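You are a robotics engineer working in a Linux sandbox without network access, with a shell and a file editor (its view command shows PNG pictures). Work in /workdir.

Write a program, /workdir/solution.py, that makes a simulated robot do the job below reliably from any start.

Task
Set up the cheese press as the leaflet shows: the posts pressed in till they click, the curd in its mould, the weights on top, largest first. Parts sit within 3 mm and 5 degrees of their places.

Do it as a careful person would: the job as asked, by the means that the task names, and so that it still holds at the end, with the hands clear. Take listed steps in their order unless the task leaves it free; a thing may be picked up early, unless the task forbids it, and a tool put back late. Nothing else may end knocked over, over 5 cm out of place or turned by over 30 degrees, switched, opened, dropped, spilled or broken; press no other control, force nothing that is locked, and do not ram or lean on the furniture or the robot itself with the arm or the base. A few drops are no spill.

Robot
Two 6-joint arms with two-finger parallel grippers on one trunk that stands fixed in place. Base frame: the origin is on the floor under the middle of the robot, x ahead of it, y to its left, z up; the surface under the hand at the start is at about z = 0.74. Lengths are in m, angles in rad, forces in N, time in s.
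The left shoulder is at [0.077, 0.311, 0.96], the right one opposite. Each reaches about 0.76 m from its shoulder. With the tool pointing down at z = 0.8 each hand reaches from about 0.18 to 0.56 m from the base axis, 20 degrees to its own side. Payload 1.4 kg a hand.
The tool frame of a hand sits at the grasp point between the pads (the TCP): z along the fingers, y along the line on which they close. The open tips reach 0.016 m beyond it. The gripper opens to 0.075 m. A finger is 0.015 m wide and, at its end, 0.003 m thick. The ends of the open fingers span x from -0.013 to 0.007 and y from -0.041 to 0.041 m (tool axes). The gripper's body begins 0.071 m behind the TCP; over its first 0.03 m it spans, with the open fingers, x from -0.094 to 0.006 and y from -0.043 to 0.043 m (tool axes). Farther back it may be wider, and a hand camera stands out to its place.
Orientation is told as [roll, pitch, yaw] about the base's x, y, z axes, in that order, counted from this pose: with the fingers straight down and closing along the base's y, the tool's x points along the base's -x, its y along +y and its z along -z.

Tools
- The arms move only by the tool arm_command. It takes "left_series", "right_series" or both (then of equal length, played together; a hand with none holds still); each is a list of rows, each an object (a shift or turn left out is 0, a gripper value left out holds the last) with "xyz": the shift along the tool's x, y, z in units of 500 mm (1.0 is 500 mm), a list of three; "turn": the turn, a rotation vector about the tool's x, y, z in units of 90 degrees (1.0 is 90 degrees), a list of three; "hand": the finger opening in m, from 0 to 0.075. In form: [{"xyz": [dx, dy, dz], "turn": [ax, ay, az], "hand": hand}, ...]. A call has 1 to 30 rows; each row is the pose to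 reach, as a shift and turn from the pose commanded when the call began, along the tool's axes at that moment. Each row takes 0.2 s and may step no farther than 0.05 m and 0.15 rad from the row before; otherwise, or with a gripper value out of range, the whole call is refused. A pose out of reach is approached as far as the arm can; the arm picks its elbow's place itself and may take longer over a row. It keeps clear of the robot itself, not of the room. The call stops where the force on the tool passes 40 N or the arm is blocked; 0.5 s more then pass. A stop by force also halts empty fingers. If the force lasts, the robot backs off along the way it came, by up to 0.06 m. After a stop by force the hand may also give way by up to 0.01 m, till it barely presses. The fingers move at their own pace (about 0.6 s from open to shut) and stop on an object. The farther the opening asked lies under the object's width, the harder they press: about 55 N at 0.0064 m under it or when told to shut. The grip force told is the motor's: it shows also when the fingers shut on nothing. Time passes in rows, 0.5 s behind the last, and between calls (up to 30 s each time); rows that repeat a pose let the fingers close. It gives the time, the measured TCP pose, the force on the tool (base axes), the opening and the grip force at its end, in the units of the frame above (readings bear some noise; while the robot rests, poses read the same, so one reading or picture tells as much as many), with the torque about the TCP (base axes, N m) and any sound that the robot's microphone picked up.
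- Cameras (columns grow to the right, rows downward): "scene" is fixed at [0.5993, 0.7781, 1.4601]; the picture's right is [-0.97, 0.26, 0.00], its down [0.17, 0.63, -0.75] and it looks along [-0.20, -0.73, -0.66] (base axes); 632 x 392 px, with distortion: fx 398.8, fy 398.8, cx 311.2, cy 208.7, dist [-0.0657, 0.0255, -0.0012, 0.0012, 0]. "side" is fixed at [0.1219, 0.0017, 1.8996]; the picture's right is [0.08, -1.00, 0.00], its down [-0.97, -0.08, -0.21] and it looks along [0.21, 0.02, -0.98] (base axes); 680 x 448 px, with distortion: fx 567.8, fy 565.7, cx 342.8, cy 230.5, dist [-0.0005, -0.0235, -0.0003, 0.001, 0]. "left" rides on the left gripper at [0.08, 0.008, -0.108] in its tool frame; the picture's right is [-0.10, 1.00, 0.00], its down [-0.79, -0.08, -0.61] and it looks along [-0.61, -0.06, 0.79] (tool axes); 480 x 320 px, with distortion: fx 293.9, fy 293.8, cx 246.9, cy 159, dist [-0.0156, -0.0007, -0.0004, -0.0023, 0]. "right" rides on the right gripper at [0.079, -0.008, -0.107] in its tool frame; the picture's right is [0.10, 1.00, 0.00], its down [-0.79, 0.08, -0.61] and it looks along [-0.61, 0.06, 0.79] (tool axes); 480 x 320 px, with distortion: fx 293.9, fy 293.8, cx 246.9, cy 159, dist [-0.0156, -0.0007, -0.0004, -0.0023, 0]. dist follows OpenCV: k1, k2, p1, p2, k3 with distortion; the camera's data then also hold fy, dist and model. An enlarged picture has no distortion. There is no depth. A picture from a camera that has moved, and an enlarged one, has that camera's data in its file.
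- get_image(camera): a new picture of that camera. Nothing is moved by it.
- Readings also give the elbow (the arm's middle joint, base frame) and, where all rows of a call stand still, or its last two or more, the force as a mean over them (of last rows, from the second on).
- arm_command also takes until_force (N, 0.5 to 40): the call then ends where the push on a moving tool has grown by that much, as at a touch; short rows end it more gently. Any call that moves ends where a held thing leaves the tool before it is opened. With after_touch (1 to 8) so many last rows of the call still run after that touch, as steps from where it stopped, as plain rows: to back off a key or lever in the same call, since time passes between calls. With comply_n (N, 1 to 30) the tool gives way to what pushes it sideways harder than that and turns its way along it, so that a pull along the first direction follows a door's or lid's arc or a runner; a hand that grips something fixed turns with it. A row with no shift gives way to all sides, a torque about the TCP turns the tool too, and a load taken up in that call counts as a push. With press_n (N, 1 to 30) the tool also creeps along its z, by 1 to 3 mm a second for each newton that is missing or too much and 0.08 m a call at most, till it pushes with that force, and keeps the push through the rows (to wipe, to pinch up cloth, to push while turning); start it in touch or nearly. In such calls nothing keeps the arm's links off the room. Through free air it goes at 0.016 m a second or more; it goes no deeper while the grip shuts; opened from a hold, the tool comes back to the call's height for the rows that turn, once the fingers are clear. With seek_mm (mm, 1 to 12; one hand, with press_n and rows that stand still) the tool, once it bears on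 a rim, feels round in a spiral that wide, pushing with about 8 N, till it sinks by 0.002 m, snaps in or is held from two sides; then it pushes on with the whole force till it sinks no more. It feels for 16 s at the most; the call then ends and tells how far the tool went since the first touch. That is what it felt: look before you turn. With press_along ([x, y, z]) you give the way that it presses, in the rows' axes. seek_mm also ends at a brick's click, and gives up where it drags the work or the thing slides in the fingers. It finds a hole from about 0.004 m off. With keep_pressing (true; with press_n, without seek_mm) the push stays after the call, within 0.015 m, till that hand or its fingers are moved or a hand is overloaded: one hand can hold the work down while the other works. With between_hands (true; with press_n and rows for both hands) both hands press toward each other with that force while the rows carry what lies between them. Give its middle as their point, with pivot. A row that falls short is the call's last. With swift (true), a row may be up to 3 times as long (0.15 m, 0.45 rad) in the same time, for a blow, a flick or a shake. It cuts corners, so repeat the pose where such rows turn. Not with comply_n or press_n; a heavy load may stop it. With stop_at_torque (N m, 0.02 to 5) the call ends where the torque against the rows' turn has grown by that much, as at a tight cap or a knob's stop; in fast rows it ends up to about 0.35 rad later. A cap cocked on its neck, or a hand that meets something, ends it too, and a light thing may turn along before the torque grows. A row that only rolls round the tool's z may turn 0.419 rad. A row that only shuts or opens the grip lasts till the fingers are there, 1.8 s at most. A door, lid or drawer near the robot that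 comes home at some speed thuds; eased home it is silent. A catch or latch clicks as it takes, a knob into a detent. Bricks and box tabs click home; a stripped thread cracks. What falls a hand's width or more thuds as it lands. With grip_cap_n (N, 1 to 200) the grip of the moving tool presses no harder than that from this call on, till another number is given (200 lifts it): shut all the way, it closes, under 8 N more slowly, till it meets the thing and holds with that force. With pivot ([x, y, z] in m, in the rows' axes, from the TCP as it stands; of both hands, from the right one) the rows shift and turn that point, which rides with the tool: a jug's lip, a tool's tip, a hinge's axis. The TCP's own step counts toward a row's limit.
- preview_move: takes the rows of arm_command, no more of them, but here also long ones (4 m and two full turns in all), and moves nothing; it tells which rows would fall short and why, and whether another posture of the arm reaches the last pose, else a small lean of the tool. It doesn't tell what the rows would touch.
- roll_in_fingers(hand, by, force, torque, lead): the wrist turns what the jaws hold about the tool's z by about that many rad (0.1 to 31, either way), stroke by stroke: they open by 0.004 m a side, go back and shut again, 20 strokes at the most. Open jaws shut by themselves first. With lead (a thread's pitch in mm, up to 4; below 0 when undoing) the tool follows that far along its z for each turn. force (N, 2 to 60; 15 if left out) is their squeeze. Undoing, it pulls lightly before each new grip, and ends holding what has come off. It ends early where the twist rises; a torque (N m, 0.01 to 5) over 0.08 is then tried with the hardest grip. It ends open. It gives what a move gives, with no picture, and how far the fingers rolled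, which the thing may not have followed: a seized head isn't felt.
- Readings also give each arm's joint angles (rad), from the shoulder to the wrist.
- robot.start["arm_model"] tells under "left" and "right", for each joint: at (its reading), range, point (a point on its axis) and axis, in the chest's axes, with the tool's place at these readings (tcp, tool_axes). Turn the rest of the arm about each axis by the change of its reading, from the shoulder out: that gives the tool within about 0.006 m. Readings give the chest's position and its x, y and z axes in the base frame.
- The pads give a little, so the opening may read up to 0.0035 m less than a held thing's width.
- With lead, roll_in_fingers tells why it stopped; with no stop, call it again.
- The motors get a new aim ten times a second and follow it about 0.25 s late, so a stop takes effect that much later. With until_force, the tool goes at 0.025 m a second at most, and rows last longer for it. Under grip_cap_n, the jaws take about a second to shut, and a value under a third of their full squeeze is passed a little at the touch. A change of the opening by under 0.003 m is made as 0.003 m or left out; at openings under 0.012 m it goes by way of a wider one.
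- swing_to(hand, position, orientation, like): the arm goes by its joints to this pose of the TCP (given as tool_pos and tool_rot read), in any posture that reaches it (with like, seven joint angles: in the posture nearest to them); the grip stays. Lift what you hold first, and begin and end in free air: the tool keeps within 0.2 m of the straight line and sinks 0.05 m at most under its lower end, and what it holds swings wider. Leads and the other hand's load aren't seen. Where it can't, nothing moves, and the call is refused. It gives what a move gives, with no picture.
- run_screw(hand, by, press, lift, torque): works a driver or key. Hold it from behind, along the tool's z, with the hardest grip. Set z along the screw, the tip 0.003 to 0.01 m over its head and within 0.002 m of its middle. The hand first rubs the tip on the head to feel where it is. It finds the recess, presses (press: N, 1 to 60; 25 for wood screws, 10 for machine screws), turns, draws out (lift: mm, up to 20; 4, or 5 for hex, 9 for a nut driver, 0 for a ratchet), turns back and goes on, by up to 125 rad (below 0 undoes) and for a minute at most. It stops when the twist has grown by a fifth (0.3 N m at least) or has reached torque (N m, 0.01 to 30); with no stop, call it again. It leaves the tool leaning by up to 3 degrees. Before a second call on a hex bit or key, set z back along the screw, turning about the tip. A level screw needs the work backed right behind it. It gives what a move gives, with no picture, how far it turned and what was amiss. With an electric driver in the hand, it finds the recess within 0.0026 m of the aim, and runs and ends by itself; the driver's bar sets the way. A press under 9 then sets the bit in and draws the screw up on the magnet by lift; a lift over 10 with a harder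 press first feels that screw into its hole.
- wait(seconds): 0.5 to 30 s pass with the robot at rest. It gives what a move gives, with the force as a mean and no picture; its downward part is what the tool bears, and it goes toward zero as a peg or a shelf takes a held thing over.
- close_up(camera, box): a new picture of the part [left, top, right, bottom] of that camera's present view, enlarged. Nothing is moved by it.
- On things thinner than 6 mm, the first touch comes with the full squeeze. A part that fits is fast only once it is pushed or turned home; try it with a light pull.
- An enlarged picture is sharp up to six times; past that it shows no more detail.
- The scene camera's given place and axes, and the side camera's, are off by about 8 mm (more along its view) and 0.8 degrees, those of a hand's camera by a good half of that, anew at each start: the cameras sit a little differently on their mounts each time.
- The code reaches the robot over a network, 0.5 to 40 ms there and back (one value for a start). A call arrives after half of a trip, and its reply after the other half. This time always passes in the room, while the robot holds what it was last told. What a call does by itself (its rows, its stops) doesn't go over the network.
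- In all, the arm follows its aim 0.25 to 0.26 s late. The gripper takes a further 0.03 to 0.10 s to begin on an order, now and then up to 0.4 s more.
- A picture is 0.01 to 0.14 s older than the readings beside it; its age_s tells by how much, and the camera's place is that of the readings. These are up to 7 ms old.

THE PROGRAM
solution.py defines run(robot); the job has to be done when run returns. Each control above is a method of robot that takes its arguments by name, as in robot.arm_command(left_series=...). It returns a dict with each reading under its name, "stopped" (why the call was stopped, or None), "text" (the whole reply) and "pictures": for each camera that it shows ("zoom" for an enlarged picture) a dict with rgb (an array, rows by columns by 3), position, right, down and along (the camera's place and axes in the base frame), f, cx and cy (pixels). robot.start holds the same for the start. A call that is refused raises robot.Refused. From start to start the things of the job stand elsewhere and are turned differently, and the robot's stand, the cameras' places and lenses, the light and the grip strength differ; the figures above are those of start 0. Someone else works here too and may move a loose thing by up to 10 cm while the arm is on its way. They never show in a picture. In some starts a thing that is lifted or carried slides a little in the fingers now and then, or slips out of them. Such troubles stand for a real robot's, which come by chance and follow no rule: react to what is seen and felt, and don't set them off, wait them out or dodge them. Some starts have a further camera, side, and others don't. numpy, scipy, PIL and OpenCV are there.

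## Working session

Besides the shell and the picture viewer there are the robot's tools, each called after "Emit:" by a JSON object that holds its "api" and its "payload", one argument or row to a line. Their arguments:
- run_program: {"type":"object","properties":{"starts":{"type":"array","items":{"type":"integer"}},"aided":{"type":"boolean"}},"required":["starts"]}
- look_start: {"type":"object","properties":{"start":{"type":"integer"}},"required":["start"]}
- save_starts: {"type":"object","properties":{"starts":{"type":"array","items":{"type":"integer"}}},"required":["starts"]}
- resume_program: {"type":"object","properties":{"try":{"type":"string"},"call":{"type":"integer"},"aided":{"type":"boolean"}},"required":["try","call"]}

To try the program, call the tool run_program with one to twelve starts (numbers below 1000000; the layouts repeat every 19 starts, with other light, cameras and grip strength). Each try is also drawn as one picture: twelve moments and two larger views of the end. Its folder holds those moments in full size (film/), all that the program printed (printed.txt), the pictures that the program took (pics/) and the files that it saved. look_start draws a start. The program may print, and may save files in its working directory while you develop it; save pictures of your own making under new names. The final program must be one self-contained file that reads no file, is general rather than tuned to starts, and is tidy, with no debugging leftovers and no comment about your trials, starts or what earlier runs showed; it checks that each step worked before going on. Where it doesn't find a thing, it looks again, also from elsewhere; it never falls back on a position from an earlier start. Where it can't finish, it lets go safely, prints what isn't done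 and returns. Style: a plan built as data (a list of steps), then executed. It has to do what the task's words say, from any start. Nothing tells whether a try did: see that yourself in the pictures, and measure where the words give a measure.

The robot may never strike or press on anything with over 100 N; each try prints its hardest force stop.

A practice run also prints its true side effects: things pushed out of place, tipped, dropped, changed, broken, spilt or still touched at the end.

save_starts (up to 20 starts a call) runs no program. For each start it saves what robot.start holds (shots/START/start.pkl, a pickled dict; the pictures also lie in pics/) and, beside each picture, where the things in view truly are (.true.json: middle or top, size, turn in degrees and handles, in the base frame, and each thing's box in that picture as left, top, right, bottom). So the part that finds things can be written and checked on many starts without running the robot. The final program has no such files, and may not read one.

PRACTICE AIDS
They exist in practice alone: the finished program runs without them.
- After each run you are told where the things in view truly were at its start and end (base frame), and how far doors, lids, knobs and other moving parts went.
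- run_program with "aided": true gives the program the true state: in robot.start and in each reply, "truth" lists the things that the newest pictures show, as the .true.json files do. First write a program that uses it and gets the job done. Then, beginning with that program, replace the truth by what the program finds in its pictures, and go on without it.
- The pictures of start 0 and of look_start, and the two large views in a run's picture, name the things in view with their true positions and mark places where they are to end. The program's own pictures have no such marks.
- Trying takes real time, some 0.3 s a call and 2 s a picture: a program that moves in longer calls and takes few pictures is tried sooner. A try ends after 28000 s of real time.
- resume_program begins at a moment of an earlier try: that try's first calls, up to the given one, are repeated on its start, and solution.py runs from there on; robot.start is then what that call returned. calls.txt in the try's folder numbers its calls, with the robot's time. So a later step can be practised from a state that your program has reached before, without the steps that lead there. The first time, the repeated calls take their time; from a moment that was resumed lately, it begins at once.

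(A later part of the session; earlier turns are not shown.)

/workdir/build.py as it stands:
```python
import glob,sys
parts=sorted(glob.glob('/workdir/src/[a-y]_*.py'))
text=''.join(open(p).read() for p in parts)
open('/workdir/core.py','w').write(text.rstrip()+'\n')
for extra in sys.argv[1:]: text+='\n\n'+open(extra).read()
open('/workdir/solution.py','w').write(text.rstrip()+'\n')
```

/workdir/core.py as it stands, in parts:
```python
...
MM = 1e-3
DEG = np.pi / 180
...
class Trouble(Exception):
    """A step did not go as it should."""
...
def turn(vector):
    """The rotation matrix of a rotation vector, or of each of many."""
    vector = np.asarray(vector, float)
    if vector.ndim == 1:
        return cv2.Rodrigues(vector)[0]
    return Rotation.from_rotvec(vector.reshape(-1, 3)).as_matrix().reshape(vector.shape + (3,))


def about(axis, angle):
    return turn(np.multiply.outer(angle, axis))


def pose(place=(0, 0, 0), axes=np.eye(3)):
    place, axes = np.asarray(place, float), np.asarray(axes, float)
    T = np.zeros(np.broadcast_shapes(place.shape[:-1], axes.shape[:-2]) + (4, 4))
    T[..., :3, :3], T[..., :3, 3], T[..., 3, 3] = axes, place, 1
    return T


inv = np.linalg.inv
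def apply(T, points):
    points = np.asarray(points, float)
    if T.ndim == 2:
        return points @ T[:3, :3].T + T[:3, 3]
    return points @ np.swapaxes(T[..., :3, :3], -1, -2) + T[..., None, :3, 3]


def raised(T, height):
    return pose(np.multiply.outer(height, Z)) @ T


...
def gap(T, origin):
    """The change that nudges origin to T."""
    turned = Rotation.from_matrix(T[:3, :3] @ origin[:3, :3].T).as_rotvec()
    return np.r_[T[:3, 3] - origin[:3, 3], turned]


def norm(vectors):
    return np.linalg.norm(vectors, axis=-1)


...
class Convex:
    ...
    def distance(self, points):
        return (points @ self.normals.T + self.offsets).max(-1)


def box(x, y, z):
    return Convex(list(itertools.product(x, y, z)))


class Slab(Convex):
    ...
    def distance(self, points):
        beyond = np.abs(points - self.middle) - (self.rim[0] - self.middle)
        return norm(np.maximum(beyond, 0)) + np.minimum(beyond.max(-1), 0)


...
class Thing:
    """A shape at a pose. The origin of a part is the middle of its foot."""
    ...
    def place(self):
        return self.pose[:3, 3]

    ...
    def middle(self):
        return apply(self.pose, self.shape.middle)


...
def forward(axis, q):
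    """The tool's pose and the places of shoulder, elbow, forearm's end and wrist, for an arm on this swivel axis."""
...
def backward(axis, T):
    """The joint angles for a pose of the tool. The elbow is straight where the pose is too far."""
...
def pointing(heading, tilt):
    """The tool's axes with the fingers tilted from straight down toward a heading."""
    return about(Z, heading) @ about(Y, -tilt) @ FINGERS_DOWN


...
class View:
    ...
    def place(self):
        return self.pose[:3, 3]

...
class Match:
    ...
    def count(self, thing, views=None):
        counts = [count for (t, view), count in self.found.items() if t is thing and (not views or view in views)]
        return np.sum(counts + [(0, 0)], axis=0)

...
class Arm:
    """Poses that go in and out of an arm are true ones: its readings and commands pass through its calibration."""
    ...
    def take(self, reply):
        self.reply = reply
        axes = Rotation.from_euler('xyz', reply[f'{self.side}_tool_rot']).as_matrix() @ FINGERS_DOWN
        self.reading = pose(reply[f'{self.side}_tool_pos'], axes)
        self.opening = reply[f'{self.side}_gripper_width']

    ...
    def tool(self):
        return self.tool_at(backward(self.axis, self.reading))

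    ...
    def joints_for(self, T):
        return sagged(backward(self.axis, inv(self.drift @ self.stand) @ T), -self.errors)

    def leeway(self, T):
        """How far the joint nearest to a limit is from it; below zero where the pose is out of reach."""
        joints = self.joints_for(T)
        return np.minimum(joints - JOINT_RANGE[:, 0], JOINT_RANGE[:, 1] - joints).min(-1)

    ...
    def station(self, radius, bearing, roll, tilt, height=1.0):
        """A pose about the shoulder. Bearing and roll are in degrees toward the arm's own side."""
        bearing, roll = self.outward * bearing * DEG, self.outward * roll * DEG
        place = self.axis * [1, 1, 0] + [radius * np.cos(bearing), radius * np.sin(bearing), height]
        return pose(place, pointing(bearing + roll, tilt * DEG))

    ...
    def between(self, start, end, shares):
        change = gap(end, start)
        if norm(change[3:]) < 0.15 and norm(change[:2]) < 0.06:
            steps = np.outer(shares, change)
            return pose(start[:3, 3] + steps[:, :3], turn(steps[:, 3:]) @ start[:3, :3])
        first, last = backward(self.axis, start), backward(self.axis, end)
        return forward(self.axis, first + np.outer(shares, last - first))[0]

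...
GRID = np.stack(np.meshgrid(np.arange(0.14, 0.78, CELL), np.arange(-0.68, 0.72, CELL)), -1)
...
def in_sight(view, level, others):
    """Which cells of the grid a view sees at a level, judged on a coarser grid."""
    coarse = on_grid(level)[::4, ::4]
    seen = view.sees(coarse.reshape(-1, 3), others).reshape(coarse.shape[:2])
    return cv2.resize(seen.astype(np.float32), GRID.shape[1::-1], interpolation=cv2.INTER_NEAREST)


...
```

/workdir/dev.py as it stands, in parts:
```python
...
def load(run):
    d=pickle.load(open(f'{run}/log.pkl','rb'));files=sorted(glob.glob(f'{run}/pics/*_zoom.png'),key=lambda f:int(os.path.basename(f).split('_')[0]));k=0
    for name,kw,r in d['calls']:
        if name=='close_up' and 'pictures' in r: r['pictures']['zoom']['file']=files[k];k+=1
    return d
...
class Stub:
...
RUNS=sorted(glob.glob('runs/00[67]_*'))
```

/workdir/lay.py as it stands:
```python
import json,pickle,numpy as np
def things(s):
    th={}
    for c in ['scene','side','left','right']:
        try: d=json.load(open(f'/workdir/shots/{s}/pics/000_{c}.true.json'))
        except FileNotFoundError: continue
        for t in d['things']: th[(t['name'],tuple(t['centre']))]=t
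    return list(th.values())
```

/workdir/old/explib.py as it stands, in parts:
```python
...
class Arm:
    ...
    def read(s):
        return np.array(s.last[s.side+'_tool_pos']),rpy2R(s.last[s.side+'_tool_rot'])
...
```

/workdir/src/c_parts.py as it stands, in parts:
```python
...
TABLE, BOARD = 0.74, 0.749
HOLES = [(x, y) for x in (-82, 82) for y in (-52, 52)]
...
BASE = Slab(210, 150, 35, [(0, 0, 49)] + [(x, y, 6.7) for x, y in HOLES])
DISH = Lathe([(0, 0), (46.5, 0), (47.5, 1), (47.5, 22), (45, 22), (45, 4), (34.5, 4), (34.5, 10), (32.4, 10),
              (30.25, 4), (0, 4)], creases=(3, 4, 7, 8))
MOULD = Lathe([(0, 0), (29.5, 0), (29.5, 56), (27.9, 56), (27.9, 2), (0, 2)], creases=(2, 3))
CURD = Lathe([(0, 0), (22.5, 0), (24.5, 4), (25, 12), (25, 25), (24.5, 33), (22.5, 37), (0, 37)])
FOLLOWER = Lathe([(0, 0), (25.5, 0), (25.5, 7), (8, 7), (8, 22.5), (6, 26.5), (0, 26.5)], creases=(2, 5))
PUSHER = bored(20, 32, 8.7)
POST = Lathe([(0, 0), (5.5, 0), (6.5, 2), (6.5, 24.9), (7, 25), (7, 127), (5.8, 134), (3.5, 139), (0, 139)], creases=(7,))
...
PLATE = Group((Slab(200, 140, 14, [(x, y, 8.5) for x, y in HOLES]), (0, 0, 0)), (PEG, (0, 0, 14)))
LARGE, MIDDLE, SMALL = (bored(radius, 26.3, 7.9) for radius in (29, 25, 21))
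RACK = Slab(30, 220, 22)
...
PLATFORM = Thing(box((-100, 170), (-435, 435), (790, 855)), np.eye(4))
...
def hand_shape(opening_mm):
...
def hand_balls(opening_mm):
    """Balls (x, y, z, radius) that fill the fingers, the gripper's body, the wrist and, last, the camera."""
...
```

```bash
cd /workdir; cat > tl.py <<'E'
from lay import *
for s in range(19):
    th=things(s);g=lambda n:[t for t in th if n in t['name']]
    o=f'{s:2d}'
    for n in ['base','dish','mould','curd','follower','pusher','plate','large','middle','small']:
        t=g(n)
        if not t: o+=f' {n[:3]} ?';continue
        t=t[0];o+=f" {n[:3]} {t['centre'][0]*100:.0f},{t['centre'][1]*100:.0f}"+(f"/y{t['yaw']:.0f}" if n in('base','plate') else '')+(f"/t{t['tilt']:.0f}" if t['tilt'] else '')
    p=np.array([t['centre'] for t in g('post')]).mean(0);o+=f' rack {p[0]*100:.0f},{p[1]*100:.0f}'
    print(o)
E
python tl.py; cat runs/007_start37/printed.txt; sed -n 1,6p runs/007_start37/calls.txt | cut -c1-250; python - <<'E'
import pickle
d=pickle.load(open('/workdir/runs/007_start37/log.pkl','rb'))
r=d['calls'][0][2]
print({k:(v if k!='pictures' else list(v)) for k,v in r.items() if k not in('truth',)})
E
```

```text
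 0 bas 36,-4/y177 dis 33,15 mou 43,15 cur 50,41 fol 32,33 pus 42,32 pla 52,-38/y116 lar 33,-31 mid 28,-44/t19 sma 33,-22 rack 51,23
 1 bas 28,7/y159 dis 28,27 mou 38,25 cur 48,51 fol 27,42 pus 38,33 pla 44,-31/y-60 lar 21,-24/t14 mid 24,-33 sma 28,-14 rack 47,33
 2 bas 43,-0/y-76 dis 42,22 mou 53,20 cur 53,38 fol 40,37 pus 52,26 pla 58,-35/y177 lar 43,-27 mid 36,-38/t20 sma 42,-18 rack 61,28
 3 bas 36,-11/y-119 dis 32,12 mou 43,10 cur 49,32/t15 fol 32,29 pus 41,19 pla 47,-38/y-91 lar 24,-43/t11 mid 33,-47 sma 33,-29 rack 51,18
 4 bas 36,2/y-100 dis 26,22 mou 38,20 cur 49,46 fol 24,37 pus 37,33 pla 42,-26/y-90 lar 26,-31 mid 27,-39/t18 sma 28,-17 rack 46,28
 5 bas 44,5/y-107 dis 42,26 mou 53,24 cur 58,50 fol 40,41 pus 53,33 pla 57,-23/y-84 lar 45,-23 mid 35,-29/t11 sma 42,-15 rack 61,32
 6 bas 52,1/y-90 dis 37,14/t9 mou 53,20 cur 53,42/t15 fol 45,38 pus 52,27 pla 57,-26/y-91 lar 44,-26 mid 35,-32/t12 sma 44,-17 rack 61,28
 7 bas 42,1/y-90 dis 28,20 mou 43,20 cur 52,46 fol 29,39 pus 42,27 pla 51,-34/y-112 lar 30,-27 mid 32,-38 sma 33,-13/t20 rack 51,28
 8 bas 41,1/y88 dis 35,21 mou 48,20 cur 51,42/t18 fol 42,38 pus 30,42/t16 pla 56,-34/y-152 lar 38,-26 mid 32,-36 sma 37,-18 rack 56,28
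 9 bas 30,8/y-84 dis 24,26 mou 38,34 cur 47,50 fol 27,38 pus 20,38/t15 pla 43,-31/y114 lar 27,-19 mid 20,-29/t17 sma 27,-8/t19 rack 46,33
10 bas 44,5/y152 dis 35,27 mou 45,27 cur 55,51 fol 34,42 pus 48,34 pla 56,-28/y63 lar 34,-22 mid 32,-31 sma 38,-14 rack 56,33
11 bas 46,2/y102 dis 35,20 mou 50,21 cur 55,46 fol 42,36 pus 32,39 pla 57,-35/y-111 lar 37,-28 mid 31,-40/t14 sma 39,-17 rack 56,28
12 bas 37,-1/y0 dis 22,18 mou 38,15 cur 43,39 fol 30,35 pus 36,25 pla 42,-30/y-86 lar 31,-35 mid 23,-44/t18 sma 27,-19 rack 46,23
13 bas 42,2/y-93 dis 32,22 mou 43,20 cur 55,44 fol 30,41/t19 pus 41,28 pla 50,-33/y166 lar 26,-28 mid 32,-40 sma 34,-14/t23 rack 51,28
14 bas 31,-3/y161 dis 28,16 mou 38,15 cur 50,40 fol 27,33 pus 41,26 pla 47,-38/y-148 lar 29,-29 mid 22,-37 sma 28,-22 rack 46,23
15 bas 43,11/y164 dis 33,32 mou 49,35 cur 56,56 fol 38,46 pus 44,46 pla 52,-17/y-93 lar 38,-16 mid 30,-27/t20 sma 39,-9 rack 56,38
16 bas 31,11/y-148 dis 28,32 mou 38,30 cur 38,52/t15 fol 29,50 pus 20,42/t16 pla 40,-26/y-2 lar 26,-17 mid 20,-27 sma 27,-8 rack 46,38
17 bas 37,-10/y-21 dis 31,12 mou 44,16 cur 46,36 fol 38,28 pus 25,27/t21 pla 48,-40/y-180 lar 25,-37/t12 mid 28,-49/t14 sma 34,-30 rack 51,18
18 bas 46,1/y-82 dis 38,22 mou 49,20 cur 52,45 fol 34,34 pus 48,28 pla 58,-32/y15 lar 30,-27/t15 mid 36,-38 sma 38,-17 rack 56,28
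no view 0.3 -70 15
no view 0.29 75 5
no view 0.3 -70 15
no view 0.29 75 5
calls 68 real 90 cpu 0
1 2.1 s arm_command
2 5.2 s arm_command
3 6.0 s arm_command
4 6.0 s close_up
5 7.7 s arm_command
6 7.7 s close_up
{'stopped': None, 'text': "t: 2.1\nleft_tool_pos: [0.24, 0.4274, 1.0]\nleft_tool_rot: [0.0, 0.005, 0.607]\nleft_force: [0.7, 1.6, 0.8]\nleft_wrist_torque: [0.01, -0.01, -0.02]\nleft_gripper_width: 0.0749\nleft_finger_force: 0.1\nleft_joint angles: [-0.614, -0.023, 0.0, 1.77, 1.4, 1.571, -0.007]\nleft_elbow: [0.0711, 0.308, 1.2242]\nright_tool_pos: [0.3118, -0.1161, 0.993]\nright_tool_rot: [0.002, 0.007, 0.003]\nright_force: [-0.4, -0.3, -0.4]\nright_wrist_torque: [-0.01, 0.01, 0.0]\nright_gripper_width: 0.0749\nright_finger_force: 0.1\nright_joint angles: [0.555, 0.3, 0.0, 1.428, 1.417, 1.567, 0.55]\nright_elbow: [0.1431, -0.2479, 1.2118]\nleft joints allow a turn about the tool's z of: [2.094, -2.094]\nchest position: [-0.0001, 0.0, 0.96]\nchest axes: [[1.0, 0.0, 0.0], [0.0, 1.0, 0.0], [0.0, 0.0, 1.0]]", 't': 2.1, 'left_tool_pos': [0.24, 0.4274, 1.0], 'left_tool_rot': [0.0, 0.005, 0.607], 'left_force': [0.7, 1.6, 0.8], 'left_wrist_torque': [0.01, -0.01, -0.02], 'left_gripper_width': 0.0749, 'left_finger_force': 0.1, 'left_joint angles': [-0.614, -0.023, 0.0, 1.77, 1.4, 1.571, -0.007], 'left_elbow': [0.0711, 0.308, 1.2242], 'right_tool_pos': [0.3118, -0.1161, 0.993], 'right_tool_rot': [0.002, 0.007, 0.003], 'right_force': [-0.4, -0.3, -0.4], 'right_wrist_torque': [-0.01, 0.01, 0.0], 'right_gripper_width': 0.0749, 'right_finger_force': 0.1, 'right_joint angles': [0.555, 0.3, 0.0, 1.428, 1.417, 1.567, 0.55], 'right_elbow': [0.1431, -0.2479, 1.2118], "left joints allow a turn about the tool's z of": [2.094, -2.094], 'chest position': [-0.0001, 0.0, 0.96], 'chest axes':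 [[1.0, 0.0, 0.0], [0.0, 1.0, 0.0], [0.0, 0.0, 1.0]], 'pictures': []}
```

```bash
cd /workdir; cat > tlag.py <<'E'
from dev import *
out={}
for run in RUNS:
    d=load(run);arms={s:Arm(Stub(d['start']),s) for s in('left','right')};rows={s:[] for s in arms}
    for name,kw,r in d['calls']:
        if name!='arm_command': continue
        s='left' if 'left_series' in kw else 'right';a=arms[s];R=kw[s+'_series']
        P=[a.aim@pose(np.array(x['xyz'])*.5,turn(np.array(x['turn'])*np.pi/2)) for x in R]
        q0=backward(a.axis,a.reading);a.aim=P[-1];a.take(r)
        qc=backward(a.axis,a.aim);q=backward(a.axis,a.reading);ch=forward(a.axis,q)
        rows[s].append((q-q0,qc-q,q,norm(ch[0][:2,3]-a.axis[:2])))
    for s in arms:
        dq,lag,q,rad=map(np.array,zip(*rows[s]));o=[]
        for j in range(6):
            m=np.abs(dq[:,j])>0.03
            A=np.c_[np.sign(dq[m,j]),np.ones(m.sum())]
            if m.sum()<4 or abs(A[:,0].mean())==1: o.append('      -      ');continue
            c=np.linalg.lstsq(A,lag[m,j],rcond=None)[0];o.append('%4.1f %4.1f/%3.1f'%(c[0]*1e3,c[1]*1e3,(lag[m,j]-A@c).std()*1e3))
        print(run[-2:],s[0],' | '.join(o))
E
python tlag.py | head -20
```

```text
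20 l  3.8  0.3/3.9 |  3.7  0.4/3.1 |  3.2 -0.6/2.1 |  3.1 -0.7/2.3 |  3.3 -0.5/2.1 |  4.4  0.1/4.8
20 r  3.7 -0.8/2.8 |  6.9  2.0/3.4 |  6.4 -3.5/5.8 |  1.7  0.5/5.8 |  4.0  0.6/3.4 |  6.7  2.7/3.2
21 l  4.7  1.5/3.2 |  4.0  1.5/4.0 |  3.9 -4.2/6.8 |  2.8  1.8/5.1 |  6.4 -3.1/3.3 |  4.3 -3.2/3.4
21 r  3.2  0.2/2.9 |  6.3  0.1/4.0 |  3.8  1.0/3.5 |  3.2  0.1/3.3 |  2.6 -0.7/2.8 |  3.8 -2.8/2.3
22 l  3.0 -0.0/3.0 |  5.0  1.0/4.8 |  3.4  0.0/6.4 |  0.8  0.4/4.6 |  3.8  1.3/2.0 |  3.2  0.3/4.3
22 r  3.2 -0.1/2.7 |  3.4  1.3/3.3 |  4.1 -1.2/4.1 |  1.3 -0.3/2.4 |  4.1  1.0/1.6 |  4.4  0.0/3.1
23 l  5.0 -0.3/2.8 |  5.1  0.5/4.2 |  4.0 -1.6/4.8 |  3.7  2.7/1.8 |  2.7  1.0/2.6 |  5.2  1.1/3.2
23 r  3.9 -1.3/2.5 |  6.4  0.7/3.9 |  6.9 -0.5/5.3 |  4.4 -0.8/4.1 |  3.1  0.6/2.9 |  4.9  0.9/2.5
24 l  3.0  2.4/2.5 |  6.1  1.8/4.1 |  6.1 -3.3/6.3 |  3.5  1.1/3.2 |  4.1  0.1/2.2 |  5.3 -0.3/1.4
24 r  3.3  0.3/2.1 |  5.3  1.3/4.2 |  4.9 -4.2/6.6 |  2.9  3.2/4.0 |  5.7 -2.0/2.4 |  6.0  0.6/1.4
25 l  2.2 -0.7/2.3 |  5.5  0.7/2.5 |  5.8 -3.6/5.5 |  4.0  2.1/3.5 |  3.6  0.3/2.5 |  3.2 -0.4/2.3
25 r  2.8  0.6/2.5 |  6.1  2.5/2.9 |  6.5 -4.2/4.2 |  5.0  0.2/3.5 |  2.1  0.8/0.7 |  3.2  1.9/2.0
27 l  3.0 -0.6/2.2 |  4.6  0.2/2.5 |  4.1 -0.1/3.4 |  4.3  0.4/3.6 |  4.4  2.0/2.2 |  3.3  3.5/2.1
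27 r  3.5 -0.5/2.4 |  4.0  1.3/2.1 |  4.5 -2.0/2.9 |  3.9  0.4/2.2 |  3.9  1.2/3.3 |  4.3  0.8/2.4
28 l  2.0  0.9/2.5 |  2.7 -0.7/3.9 |  3.0  1.1/3.8 |  3.0 -0.3/1.9 |  2.8  0.9/2.7 |  2.5  0.6/2.9
28 r  3.8 -0.5/2.5 |  4.4 -1.2/4.5 |  4.5  1.2/6.1 |  3.1 -0.4/3.5 |  2.8  0.5/1.8 |  3.5 -1.4/2.4
29 l  3.4 -1.0/2.1 |  5.2 -0.2/2.9 |  3.9  1.1/3.1 |  2.7 -1.5/2.3 |  5.1  1.3/2.5 |  3.6  0.2/2.9
29 r  3.6  0.8/3.2 |  6.0  0.5/3.4 |  6.0 -1.6/3.4 |  2.9  0.6/3.5 |  3.8 -3.7/3.3 |  5.8 -0.1/2.9
30 l  2.5 -0.9/2.1 |  5.3  2.0/2.4 |  4.6 -2.2/2.4 |  3.3  0.6/3.7 |  3.2  1.9/1.7 |  2.6  2.4/2.4
30 r  3.5  0.2/2.1 |  4.4  0.9/3.4 |  3.8 -0.8/4.2 |  4.4  0.9/2.9 |  4.1 -0.3/1.6 |  4.1 -1.3/1.8
```

```bash
cd /workdir; cat > src/i_plan.py <<'E'
# ---------------------------------------------------------------- room to move

FLOOR = Thing(box((-200, 1200), (-1000, 1000), (700, BOARD / MM)), np.eye(4))
FAR = 0.06


def clearance(centres, radii, obstacles):
    """For each set of balls: how near it comes to the obstacles, up to FAR."""
    gaps = np.full(centres.shape[:-1], FAR)
    radii = np.broadcast_to(radii, gaps.shape)
    for thing in obstacles:
        close = norm(centres - thing.middle) - radii < thing.shape.size + FAR
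        if close.any():
            distances = thing.shape.distance(apply(inv(thing.pose), centres[close]))
            gaps[close] = np.minimum(gaps[close], distances - radii[close])
    return gaps.min(-1)


def limbs(arm, tools):
    """Coarse balls round the upper arm, the forearm, the wrist and the hand: their centres and radii."""
    chain = forward(arm.axis, arm.joints_for(tools))[1]
    shares = np.linspace(0, 1, 6)[:, None]
    links = [chain[..., [i], :] * (1 - shares) + chain[..., [i + 1], :] * shares for i in (0, 1)]
    hand = np.array([(-44, 0, -166, 45), (-44, 0, -100, 65), (-25, 0, -35, 55), (80, 0, -114, 30)]) * MM
    return np.concatenate(links + [apply(tools, hand[:, :3])], -2), np.r_[[0.055] * 6, [0.045] * 6, hand[:, 3]]


def elbow_room(arm, tools, other=None, other_tool=None):
    """For each pose: how near the hand comes to its own upper arm, and the whole arm to the other one."""
    centres, radii = limbs(arm, tools)
    parts = apply(tools, np.array([(86, 0, -114), (0, 0, 0), (-20, 0, -86)]) * MM)
    room = (norm(parts[..., None, :] - centres[..., None, :6, :]) - 0.075).min((-1, -2))
    if other:
        theirs, their_radii = limbs(other, other.tool if other_tool is None else other_tool)
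        room = np.minimum(room, (norm(centres[..., None, :] - theirs) - radii[:, None] - their_radii).min((-1, -2)))
    return room


def hand_room(tools, opening, obstacles, touched=(), load=None):
    """For each pose: the room round the hand and the points that it carries. The fingertips may come close
    to the things that are touched."""
    balls = hand_balls(round(opening / MM))
    centres, tips = apply(tools, balls[:, :3]), balls[:, 2] > -0.03
    room = np.minimum(clearance(centres, balls[:, 3], obstacles), clearance(centres, balls[:, 3] - 9 * MM * tips, touched))
    return room if load is None else np.minimum(room, clearance(apply(tools, load), 0, obstacles))


def path_to(arm, goal, obstacles, other, wanted=0.03):
    """The poses to go through so that the arm and what it holds come to a goal with room to spare."""
    load = apply(arm.grip, arm.held.shape.skin) if arm.held else None
    obstacles = [thing for thing in obstacles if thing is not arm.held]

    def room(tools):
        free = np.minimum(hand_room(tools, arm.opening, obstacles, load=load), elbow_room(arm, tools, other) + 0.01)
        return np.where(arm.leeway(tools) > -0.01, free, -1)

    def shortfall(route):
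        stops = [start] + route
        tools = np.vstack([arm.between(a, b, np.linspace(0, 1, 3 + int(norm(gap(a, b) * LEVERS) / 0.02)))
                           for a, b in zip(stops, stops[1:])])
        needed = np.min([own + 0.15 * norm(tools[:, :3, 3] - T[:3, 3]) for T, own in zip((start, goal), ends)], axis=0)
        return (np.minimum(needed - 2 * MM, wanted) - room(tools)).max()

    def above(T, level):
        inward = np.r_[arm.axis[:2] - T[:2, 3], 0] / norm(arm.axis[:2] - T[:2, 3])
        tools = pose(np.outer(np.arange(0, 0.15, 0.01), inward)) @ raised(T, max(level - T[2, 3], 0))
        return tools[(arm.leeway(tools) > 0.05).argmax()]

    def routes():
        yield [goal]
        levels = np.arange(min(start[2, 3], goal[2, 3]) + 0.03, 1.12, 0.03)
        for level in levels:
            yield [above(T, level) for T in (start, goal) if T[2, 3] < level] + [goal]
        for level, share, radius in itertools.product(levels[::2], (0.5, 0.25, 0.75), (0.3, 0.22, 0.38)):
            bearing = arm.bearing(start[:3, 3]) * (1 - share) + arm.bearing(goal[:3, 3]) * share
            via = arm.station(radius, arm.outward * bearing / DEG, 0, 15, level)
            yield [above(start, level), via, above(goal, level), goal]

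    start = arm.tool
    ends = room(np.array([start, goal]))
    best = np.inf, None
    for route in routes():
        best = min(best, (shortfall(route), route), key=lambda entry: entry[0])
        if best[0] <= 0:
            break
    if best[0] > 0.6 * wanted:
        raise Trouble(f'the {arm.side} arm finds no free way')
    return best[1]


LEVERS = np.array([1, 1, 1, 0.12, 0.12, 0.12])


# ---------------------------------------------------------------- grasps

@dataclass
class Hold:
    """How a part is taken, in millimetres: the point at a depth along the tool's z lies at one of the heights
    on the part and at one of the offsets from its axis."""
    width: float
    opening: float
    force: float
    depth: float
    heights: tuple
    offsets: tuple = (0,)

    def tools(self, tilts):
        """The tool's poses in the part's frame."""
        choices = list(itertools.product(tilts, self.heights, self.offsets))
        axes = pointing(0.0, np.array([tilt for tilt, _, _ in choices]))
        anchors = np.array([(0, offset, height) for _, height, offset in choices])
        return pose((anchors - self.depth * axes[..., 2]) * MM, axes)


HOLDS = {DISH: Hold(2.5, 17, 30, 10, (17,), (-46.2, 46.2)), MOULD: Hold(59, 75, 14, 2, (44,)),
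         CURD: Hold(50, 68, 4.5, 9, (29,)), FOLLOWER: Hold(16, 32, 25, 9, (19,)), PUSHER: Hold(40, 58, 25, 7, (24,)),
         POST: Hold(14, 32, 200, 0, (80, 95, 110)), PLATE: Hold(14, 36, 200, 0, (60, 75)),
         LARGE: Hold(58, 75, 200, 6, (18,)), MIDDLE: Hold(50, 70, 200, 6, (18,)), SMALL: Hold(42, 62, 200, 6, (18,))}
SPINS = pose(axes=about(Z, np.arange(48) * np.pi / 24))


def rate(arm, frame, tools, way, rises, opening, obstacles, touched):
    """How good it is, up to 1, to hold a part at a frame by each of the tools' poses under each spin,
    and to move from there along a way by each of the rises."""
    poses = frame @ SPINS @ tools[:, None]
    poses = np.array([pose(way * rise) @ poses for rise in rises])
    scores = np.minimum(arm.leeway(poses).min(0) / 0.2, 1)
    for level in poses:
        kept = scores > 0
        if kept.any():
            room = np.minimum(hand_room(level[kept], opening, obstacles, touched), elbow_room(arm, level[kept]))
            scores[kept] = np.minimum(scores[kept], room / 0.012)
    joints = arm.joints_for(poses[0])
    return scores - 0.04 * np.abs(joints[..., 5]) - 0.04 * np.abs(joints[..., 4])


@dataclass
class Grasp:
    score: float
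    arm: Arm
    tool: np.ndarray  # in the part's frame
    source: np.ndarray  # the part's frame where it is taken, spun to suit
    spin: np.ndarray  # from the seat's frame to the part's


def plan_grasp(arm, part, seat, rise, obstacles, hosts):
    """The best way for an arm to take a part and to bring it down on a seat from a height."""
    hold = HOLDS[part.shape]
    tilts = np.arange(-10, 51, 5) * DEG
    tools = hold.tools(tilts)
    others = [thing for thing in obstacles if thing is not part and thing is not FLOOR]
    taking = rate(arm, part.pose, tools, Z, (0, 0.025, 0.055), hold.opening * MM, others, [FLOOR, part])
    others = [thing for thing in others if thing not in hosts]
    seating = rate(arm, seat, tools, Z, (0, rise), min(hold.width + 12, 75) * MM, others, hosts + [Thing(part.shape, seat)])
    if part.shape is PLATE:
        half = len(SPINS) // 2
        pairs = np.array([(i, (i + turned) % len(SPINS)) for i in range(len(SPINS)) for turned in (0, half)])
    else:
        pairs = np.array(list(itertools.product(range(len(SPINS)), repeat=2)))
    first, second = taking[:, pairs[:, 0]], seating[:, pairs[:, 1]]
    steep = np.abs(np.arcsin(tools[:, 0, 2]) - 12 * DEG)
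    scores = np.minimum(first, second) + 0.1 * (first + second - 2) - 0.15 * steep[:, None]
    choice, pair = np.unravel_index(scores.argmax(), scores.shape)
    return Grasp(scores.max(), arm, tools[choice], part.pose @ SPINS[pairs[pair, 0]], SPINS[pairs[pair, 1]])


E
python - <<'E'
import re
p='/workdir/src/c_parts.py';s=open(p).read()
print(s.count('PLATFORM'))
E
python build.py; cat > tplan.py <<'E'
from dev import *
import lay,time,sys,multiprocessing as mp
cv2.setNumThreads(1)
SH={'base':BASE,'dish':DISH,'mould':MOULD,'curd':CURD,'follower':FOLLOWER,'pusher':PUSHER,'plate':PLATE,'large':LARGE,'middle':MIDDLE,'small':SMALL}
def world(s,rng=None):
    th=lay.things(s);W={}
    for n,sh in SH.items():
        t=[t for t in th if n in t['name']][0];h=t['size'][2] if n=='plate' else 2*sh.middle[2]
        R=about(Z,t['yaw']*DEG)
        if t['tilt']:
            b=[b for b in th if ('left' if n in('dish','mould','curd','follower','pusher') else 'right')+' cheese board' in b['name']][0]
            d=np.array(t['centre'][:2])-b['centre'][:2];e=np.abs(d)-[.125,.14];w=np.eye(3)[e.argmax()]*np.sign(d[e.argmax()])
            R=turn(np.cross(Z,w)*t['tilt']*DEG)
        W[n]=Thing(sh,pose(np.array(t['centre'])-R[:,2]*h/2,R),n)
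    P=sorted([t['centre'] for t in th if 'post' in t['name']],key=lambda c:c[1])
    for i,c in enumerate(P): W[f'post{i}']=Thing(POST,pose([*c[:2],BOARD]),f'post{i}')
    W['rack']=Thing(RACK,pose([*np.mean(P,0)[:2],BOARD]),'rack')
    return W
def one(s):
    st=pickle.load(open(f'shots/{s}/start.pkl','rb'));arms={k:Arm(Stub(st),k) for k in('left','right')};W=world(s);B=W['base'].pose;o=f'{s:2d}';t=time.time()
    holes=sorted(HOLES,key=lambda h:-norm(apply(B,np.r_[h,0]*MM)-arms['left'].axis))
    steps=[('dish','left',(0,0,29),26,0),('mould','left',(0,0,33),38,0),('curd','left',(0,0,35),40,35),('follower','left',(0,0,72),37,0),('pusher','left',(0,0,79),40,0)]+[(f'post{i}','left',(*h,10),45,0) for i,h in enumerate(holes)]+[('plate','right',(0,0,111),55,0),('large','right',(0,0,125),100,0),('middle','right',(0,0,151),75,0),('small','right',(0,0,178),50,0)]
    hosts=[W['base']]
    for n,side,seat,rise,drop in steps:
        S=B@pose(np.array(seat)*MM);g=plan_grasp(arms[side],W[n],raised(S,drop*MM),rise*MM,list(W.values())+[PLATFORM,FLOOR],hosts+([W['rack']] if 0 else []))
        q=arms[side].joints_for(g.source@g.tool);q2=arms[side].joints_for(S@g.spin@g.tool)
        o+=f' {n[:2]} {g.score:.1f}/{np.arcsin(g.tool[0,2])/DEG:.0f}'+'!'*int(g.score<0.4)
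        W[n].pose=S@g.spin if n!='plate' else S;hosts.append(W[n])
    return o+f' t{time.time()-t:.0f}'
if __name__=='__main__':
    with mp.Pool(2) as P:
        for l in P.map(one,range(19)): print(l)
E
OMP_NUM_THREADS=1 python tplan.py
```

```text
1
 0 di 0.9/5 mo 1.0/20 cu 1.0/10 fo 1.0/10 pu 1.0/15 po 0.9/30 po 1.0/20 po 1.0/20 po 1.0/20 pl 1.0/15 la 1.0/20 mi 0.8/10 sm 1.0/10 t3
 1 di 0.9/0 mo 1.0/20 cu 1.0/10 fo 1.0/10 pu 1.0/20 po 1.0/20 po 1.0/20 po 0.8/10 po 1.0/20 pl 1.0/15 la 0.1/-10! mi 0.9/15 sm 1.0/15 t3
 2 di 0.9/5 mo 0.9/30 cu 0.9/10 fo 1.0/10 pu 1.0/15 po 0.9/30 po 0.9/30 po 0.9/30 po 1.0/30 pl 0.9/20 la 1.0/20 mi 1.0/20 sm 1.0/20 t2
 3 di 0.9/5 mo 1.0/20 cu 0.9/15 fo 1.0/15 pu 1.0/15 po 0.9/35 po 1.0/20 po 1.0/20 po 1.0/20 pl 1.0/15 la 0.6/-5 mi 1.0/10 sm 1.0/10 t3
 4 di 0.9/0 mo 1.0/20 cu 1.0/10 fo 1.0/0 pu 1.0/15 po 1.0/20 po 1.0/20 po 1.0/20 po 1.0/20 pl 1.0/15 la 0.9/20 mi 1.0/15 sm 1.0/15 t3
 5 di 0.9/5 mo 1.0/20 cu 0.9/20 fo 1.0/10 pu 1.0/25 po 1.0/30 po 1.0/30 po 1.0/30 po 0.9/30 pl 0.9/25 la 1.0/25 mi 0.9/25 sm 1.0/30 t2
 6 di 0.9/5 mo 1.0/20 cu 0.9/25 fo 1.0/25 pu 1.0/25 po 0.9/45 po 1.0/30 po 0.9/30 po 0.9/30 pl 0.9/35 la 0.9/35 mi 0.7/35 sm 0.9/35 t2
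 7 di 0.9/5 mo 1.0/20 cu 1.0/10 fo 1.0/10 pu 1.0/15 po 0.9/30 po 1.0/20 po 1.0/20 po 1.0/20 pl 1.0/20 la 0.9/20 mi 1.0/20 sm 0.5/50 t3
 8 di 0.9/5 mo 1.0/20 cu 1.0/10 fo 1.0/10 pu 1.0/5 po 0.9/30 po 1.0/20 po 1.0/20 po 1.0/20 pl 1.0/20 la 1.0/20 mi 1.0/20 sm 1.0/20 t3
 9 di 0.9/0 mo 1.0/25 cu 1.0/10 fo 1.0/0 pu 0.1/-10! po 1.0/20 po 1.0/20 po 1.0/20 po 1.0/20 pl 0.9/15 la 0.9/20 mi -0.3/20! sm -0.0/50! t3
10 di 0.9/5 mo 1.0/10 cu 1.0/15 fo 1.0/10 pu 1.0/25 po 1.0/30 po 1.0/20 po 1.0/20 po 1.0/20 pl 0.9/30 la 0.9/30 mi 0.9/30 sm 0.9/30 t3
11 di 0.9/5 mo 0.9/30 cu 1.0/15 fo 1.0/10 pu 1.0/10 po 0.9/35 po 1.0/20 po 1.0/20 po 1.0/20 pl 1.0/25 la 1.0/25 mi 0.5/35 sm 0.9/25 t2
12 di 0.9/0 mo 1.0/20 cu 1.0/10 fo 1.0/10 pu 1.0/15 po 1.0/30 po 1.0/20 po 1.0/20 po 1.0/20 pl 1.0/15 la 1.0/20 mi 0.6/-10 sm 1.0/15 t3
13 di 0.9/5 mo 1.0/20 cu 1.0/10 fo 1.0/10 pu 1.0/10 po 1.0/30 po 1.0/20 po 1.0/20 po 1.0/20 pl 0.9/20 la 0.9/20 mi 1.0/20 sm 0.8/50 t3
14 di 0.9/5 mo 1.0/20 cu 1.0/10 fo 1.0/0 pu 0.9/35 po 1.0/20 po 1.0/20 po 1.0/20 po 1.0/20 pl 1.0/15 la 0.9/20 mi 0.9/-10 sm 1.0/10 t3
15 di 0.9/5 mo 0.9/30 cu 0.9/25 fo 1.0/10 pu 1.0/10 po 1.0/20 po 1.0/20 po 1.0/20 po 0.9/30 pl 0.9/35 la 0.9/35 mi 0.2/35! sm 0.9/35 t2
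16 di 0.9/0 mo 1.0/20 cu 1.0/10 fo 1.0/10 pu 0.1/-10! po 1.0/20 po 1.0/20 po 1.0/20 po 1.0/20 pl 1.0/20 la 0.9/20 mi -0.1/-10! sm 0.9/20 t3
17 di 0.9/5 mo 0.9/35 cu 1.0/15 fo 1.0/15 pu 0.6/-10 po 0.9/35 po 0.9/30 po 1.0/20 po 1.0/20 pl 1.0/15 la 0.5/-10 mi 1.0/10 sm 1.0/10 t3
18 di 0.9/5 mo 0.9/25 cu 1.0/15 fo 1.0/10 pu 1.0/25 po 0.9/35 po 1.0/20 po 1.0/20 po 1.0/20 pl 0.9/25 la 0.3/25! mi 1.0/25 sm 0.9/25 t2
```

```bash
cd /workdir; cat > tcov.py <<'E'
from dev import *
st=pickle.load(open('shots/0/start.pkl','rb'));a=Arm(Stub(st),'left')
def cover(S):
    tot=0
    for s in S:
        T=a.station(*s)
        print(s,'leeway %.2f elbow %.3f room %.3f'%(a.leeway(T),elbow_room(a,T[None])[0],hand_room(T[None],.075,[PLATFORM])[0]),T[:3,3])
        v=copy.copy(a.lens);v.pose=T@a.mount;v.mount=a.mount;v.hand=hand_shape(75)
        tot=tot+in_sight(v,0.765,[PLATFORM])*(norm(GRID-v.place[:2])<0.42)
    return tot
S=[(0.2,60,-75,-10),(0.24,40,-40,-15),(0.33,35,0,0),(0.33,20,0,20),(0.33,-10,0,20),(0.33,-40,0,20),(0.33,-35,0,0),(0.33,0,0,0),(0.24,-10,0,-15),(0.26,-50,-30,-10),(0.22,-35,85,-5),(0.2,10,80,-5)]
t=cover(S)
for r in range(len(GRID)-1,0,-12):
    if GRID[r,0,1]>-0.25: print('%5.2f'%GRID[r,0,1],''.join('%2d'%t[r,c] if t[r,c] else ' .' for c in range(16,220,8)))
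print('     ',''.join('%2d'%(GRID[0,c,0]*100) if i%2==0 else '  ' for i,c in enumerate(range(16,220,8))))
E
python tcov.py
```

```text
(0.2, 60, -75, -10) leeway 0.08 elbow 0.110 room 0.060 [0.16 0.47 1.  ]
(0.24, 40, -40, -15) leeway -0.04 elbow 0.072 room 0.060 [0.24 0.45 1.  ]
(0.33, 35, 0, 0) leeway 0.05 elbow 0.071 room 0.060 [0.33 0.49 1.  ]
(0.33, 20, 0, 20) leeway 0.48 elbow 0.109 room 0.060 [0.37 0.41 1.  ]
(0.33, -10, 0, 20) leeway 0.48 elbow 0.109 room 0.060 [0.38 0.24 1.  ]
(0.33, -40, 0, 20) leeway 0.48 elbow 0.109 room 0.060 [0.31 0.09 1.  ]
(0.33, -35, 0, 0) leeway 0.05 elbow 0.071 room 0.060 [0.33 0.11 1.  ]
(0.33, 0, 0, 0) leeway 0.05 elbow 0.071 room 0.060 [0.39 0.3  1.  ]
(0.24, -10, 0, -15) leeway -0.09 elbow 0.038 room 0.060 [0.3  0.26 1.  ]
(0.26, -50, -30, -10) leeway -0.01 elbow 0.069 room 0.060 [0.23 0.1  1.  ]
(0.22, -35, 85, -5) leeway 0.12 elbow 0.130 room 0.060 [0.24 0.17 1.  ]
(0.2, 10, 80, -5) leeway 0.10 elbow 0.110 room 0.060 [0.26 0.33 1.  ]
 0.72  . 1 2 3 3 3 3 3 3 3 3 3 3 3 2 2 2 1 1 1 1 . . . . .
 0.69  1 2 3 3 3 3 3 3 3 3 4 3 2 2 3 2 2 2 2 1 1 1 . . . .
 0.66  2 3 4 4 4 4 4 4 4 4 3 2 3 2 2 2 2 2 2 2 1 1 1 . . .
 0.63  3 3 3 4 4 4 4 4 4 4 2 2 2 2 2 2 2 2 2 2 1 1 1 1 . .
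 0.60  3 3 3 3 4 4 4 4 2 2 2 2 2 2 2 2 2 2 3 3 3 3 2 1 . .
 0.57  3 3 3 3 3 3 3 2 2 2 2 1 2 2 3 3 3 3 3 3 3 3 3 2 1 .
 0.54  4 4 3 3 2 2 3 3 3 3 3 3 4 4 4 4 4 5 5 5 3 3 3 2 . .
 0.51  4 4 3 3 3 4 4 5 5 5 4 5 6 6 5 6 6 6 6 5 3 3 2 1 1 .
 0.48  4 4 3 3 3 4 4 5 5 6 5 6 5 7 7 7 6 6 5 5 4 3 2 2 1 .
 0.45  4 4 3 3 3 4 4 4 6 6 5 7 7 8 7 7 6 7 6 4 3 3 2 2 1 .
 0.42  3 4 3 3 4 4 4 5 5 6 6 7 7 8 7 7 6 5 5 5 4 3 3 3 2 1
 0.39  3 4 4 3 4 4 5 5 5 5 7 7 6 6 7 7 8 6 6 6 4 4 4 4 4 2
 0.36  3 3 4 4 4 5 4 4 5 5 5 6 6 6 7 7 8 7 6 5 4 4 4 4 4 2
 0.33  3 4 3 3 4 4 5 4 4 4 5 5 5 5 5 7 6 7 7 5 4 4 4 4 4 1
 0.30  2 3 2 3 3 3 3 4 3 4 5 5 5 6 7 8 8 7 5 5 5 5 5 4 3 2
 0.27  2 3 4 3 3 3 3 3 3 2 3 3 4 6 6 7 5 5 5 5 5 5 5 4 3 2
 0.24  2 3 4 4 3 3 3 3 3 3 3 3 4 4 4 4 5 5 5 5 5 5 5 4 3 3
 0.21  2 4 4 4 3 3 3 3 3 3 4 4 3 3 4 4 5 5 6 6 6 6 5 5 3 3
 0.18  1 4 4 4 4 3 3 3 3 6 6 5 5 5 5 4 5 4 4 5 5 5 5 4 3 3
 0.15  2 3 4 4 5 5 4 3 4 5 6 6 6 7 6 6 6 6 5 5 5 4 2 2 1 .
 0.12  2 3 3 3 4 4 3 5 4 5 5 5 6 6 7 6 5 5 5 5 4 4 2 2 1 .
 0.09  2 3 2 2 2 4 4 4 4 4 4 5 6 6 6 6 6 5 5 5 5 3 2 2 . .
 0.06  2 2 2 2 3 3 3 3 4 5 5 6 6 6 6 6 6 5 5 5 5 4 1 . . .
 0.03  2 2 2 3 3 3 3 3 4 4 5 6 6 6 6 6 6 6 5 4 4 4 3 1 . .
-0.00  1 2 3 3 3 3 3 4 3 3 5 4 5 6 6 5 5 5 5 4 4 1 1 1 . .
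-0.03  2 2 2 3 3 4 4 4 4 3 3 3 3 3 3 4 5 5 5 3 2 2 1 1 . .
-0.06  2 2 2 2 3 4 4 4 4 2 2 3 3 3 3 3 3 4 3 3 2 1 1 . . .
-0.09  2 2 3 3 3 3 3 4 4 2 2 2 2 3 3 3 2 2 2 3 1 1 . . . .
-0.12  2 3 3 3 3 3 3 3 3 3 2 1 1 1 2 2 2 2 1 1 . . . . . .
-0.15  1 3 3 3 3 3 3 3 3 3 1 1 1 1 1 2 2 1 1 . . . . . . .
-0.18  1 3 3 3 3 3 3 3 3 3 2 1 . 1 1 . . . . . . . . . . .
-0.21  1 2 3 3 3 3 3 3 3 3 2 1 . . . . . . . . . . . . . .
-0.24  1 1 2 3 3 3 3 3 2 1 . . . . . . . . . . . . . . . .
      18  22  26  30  34  38  42  46  50  54  58  62  66  
```

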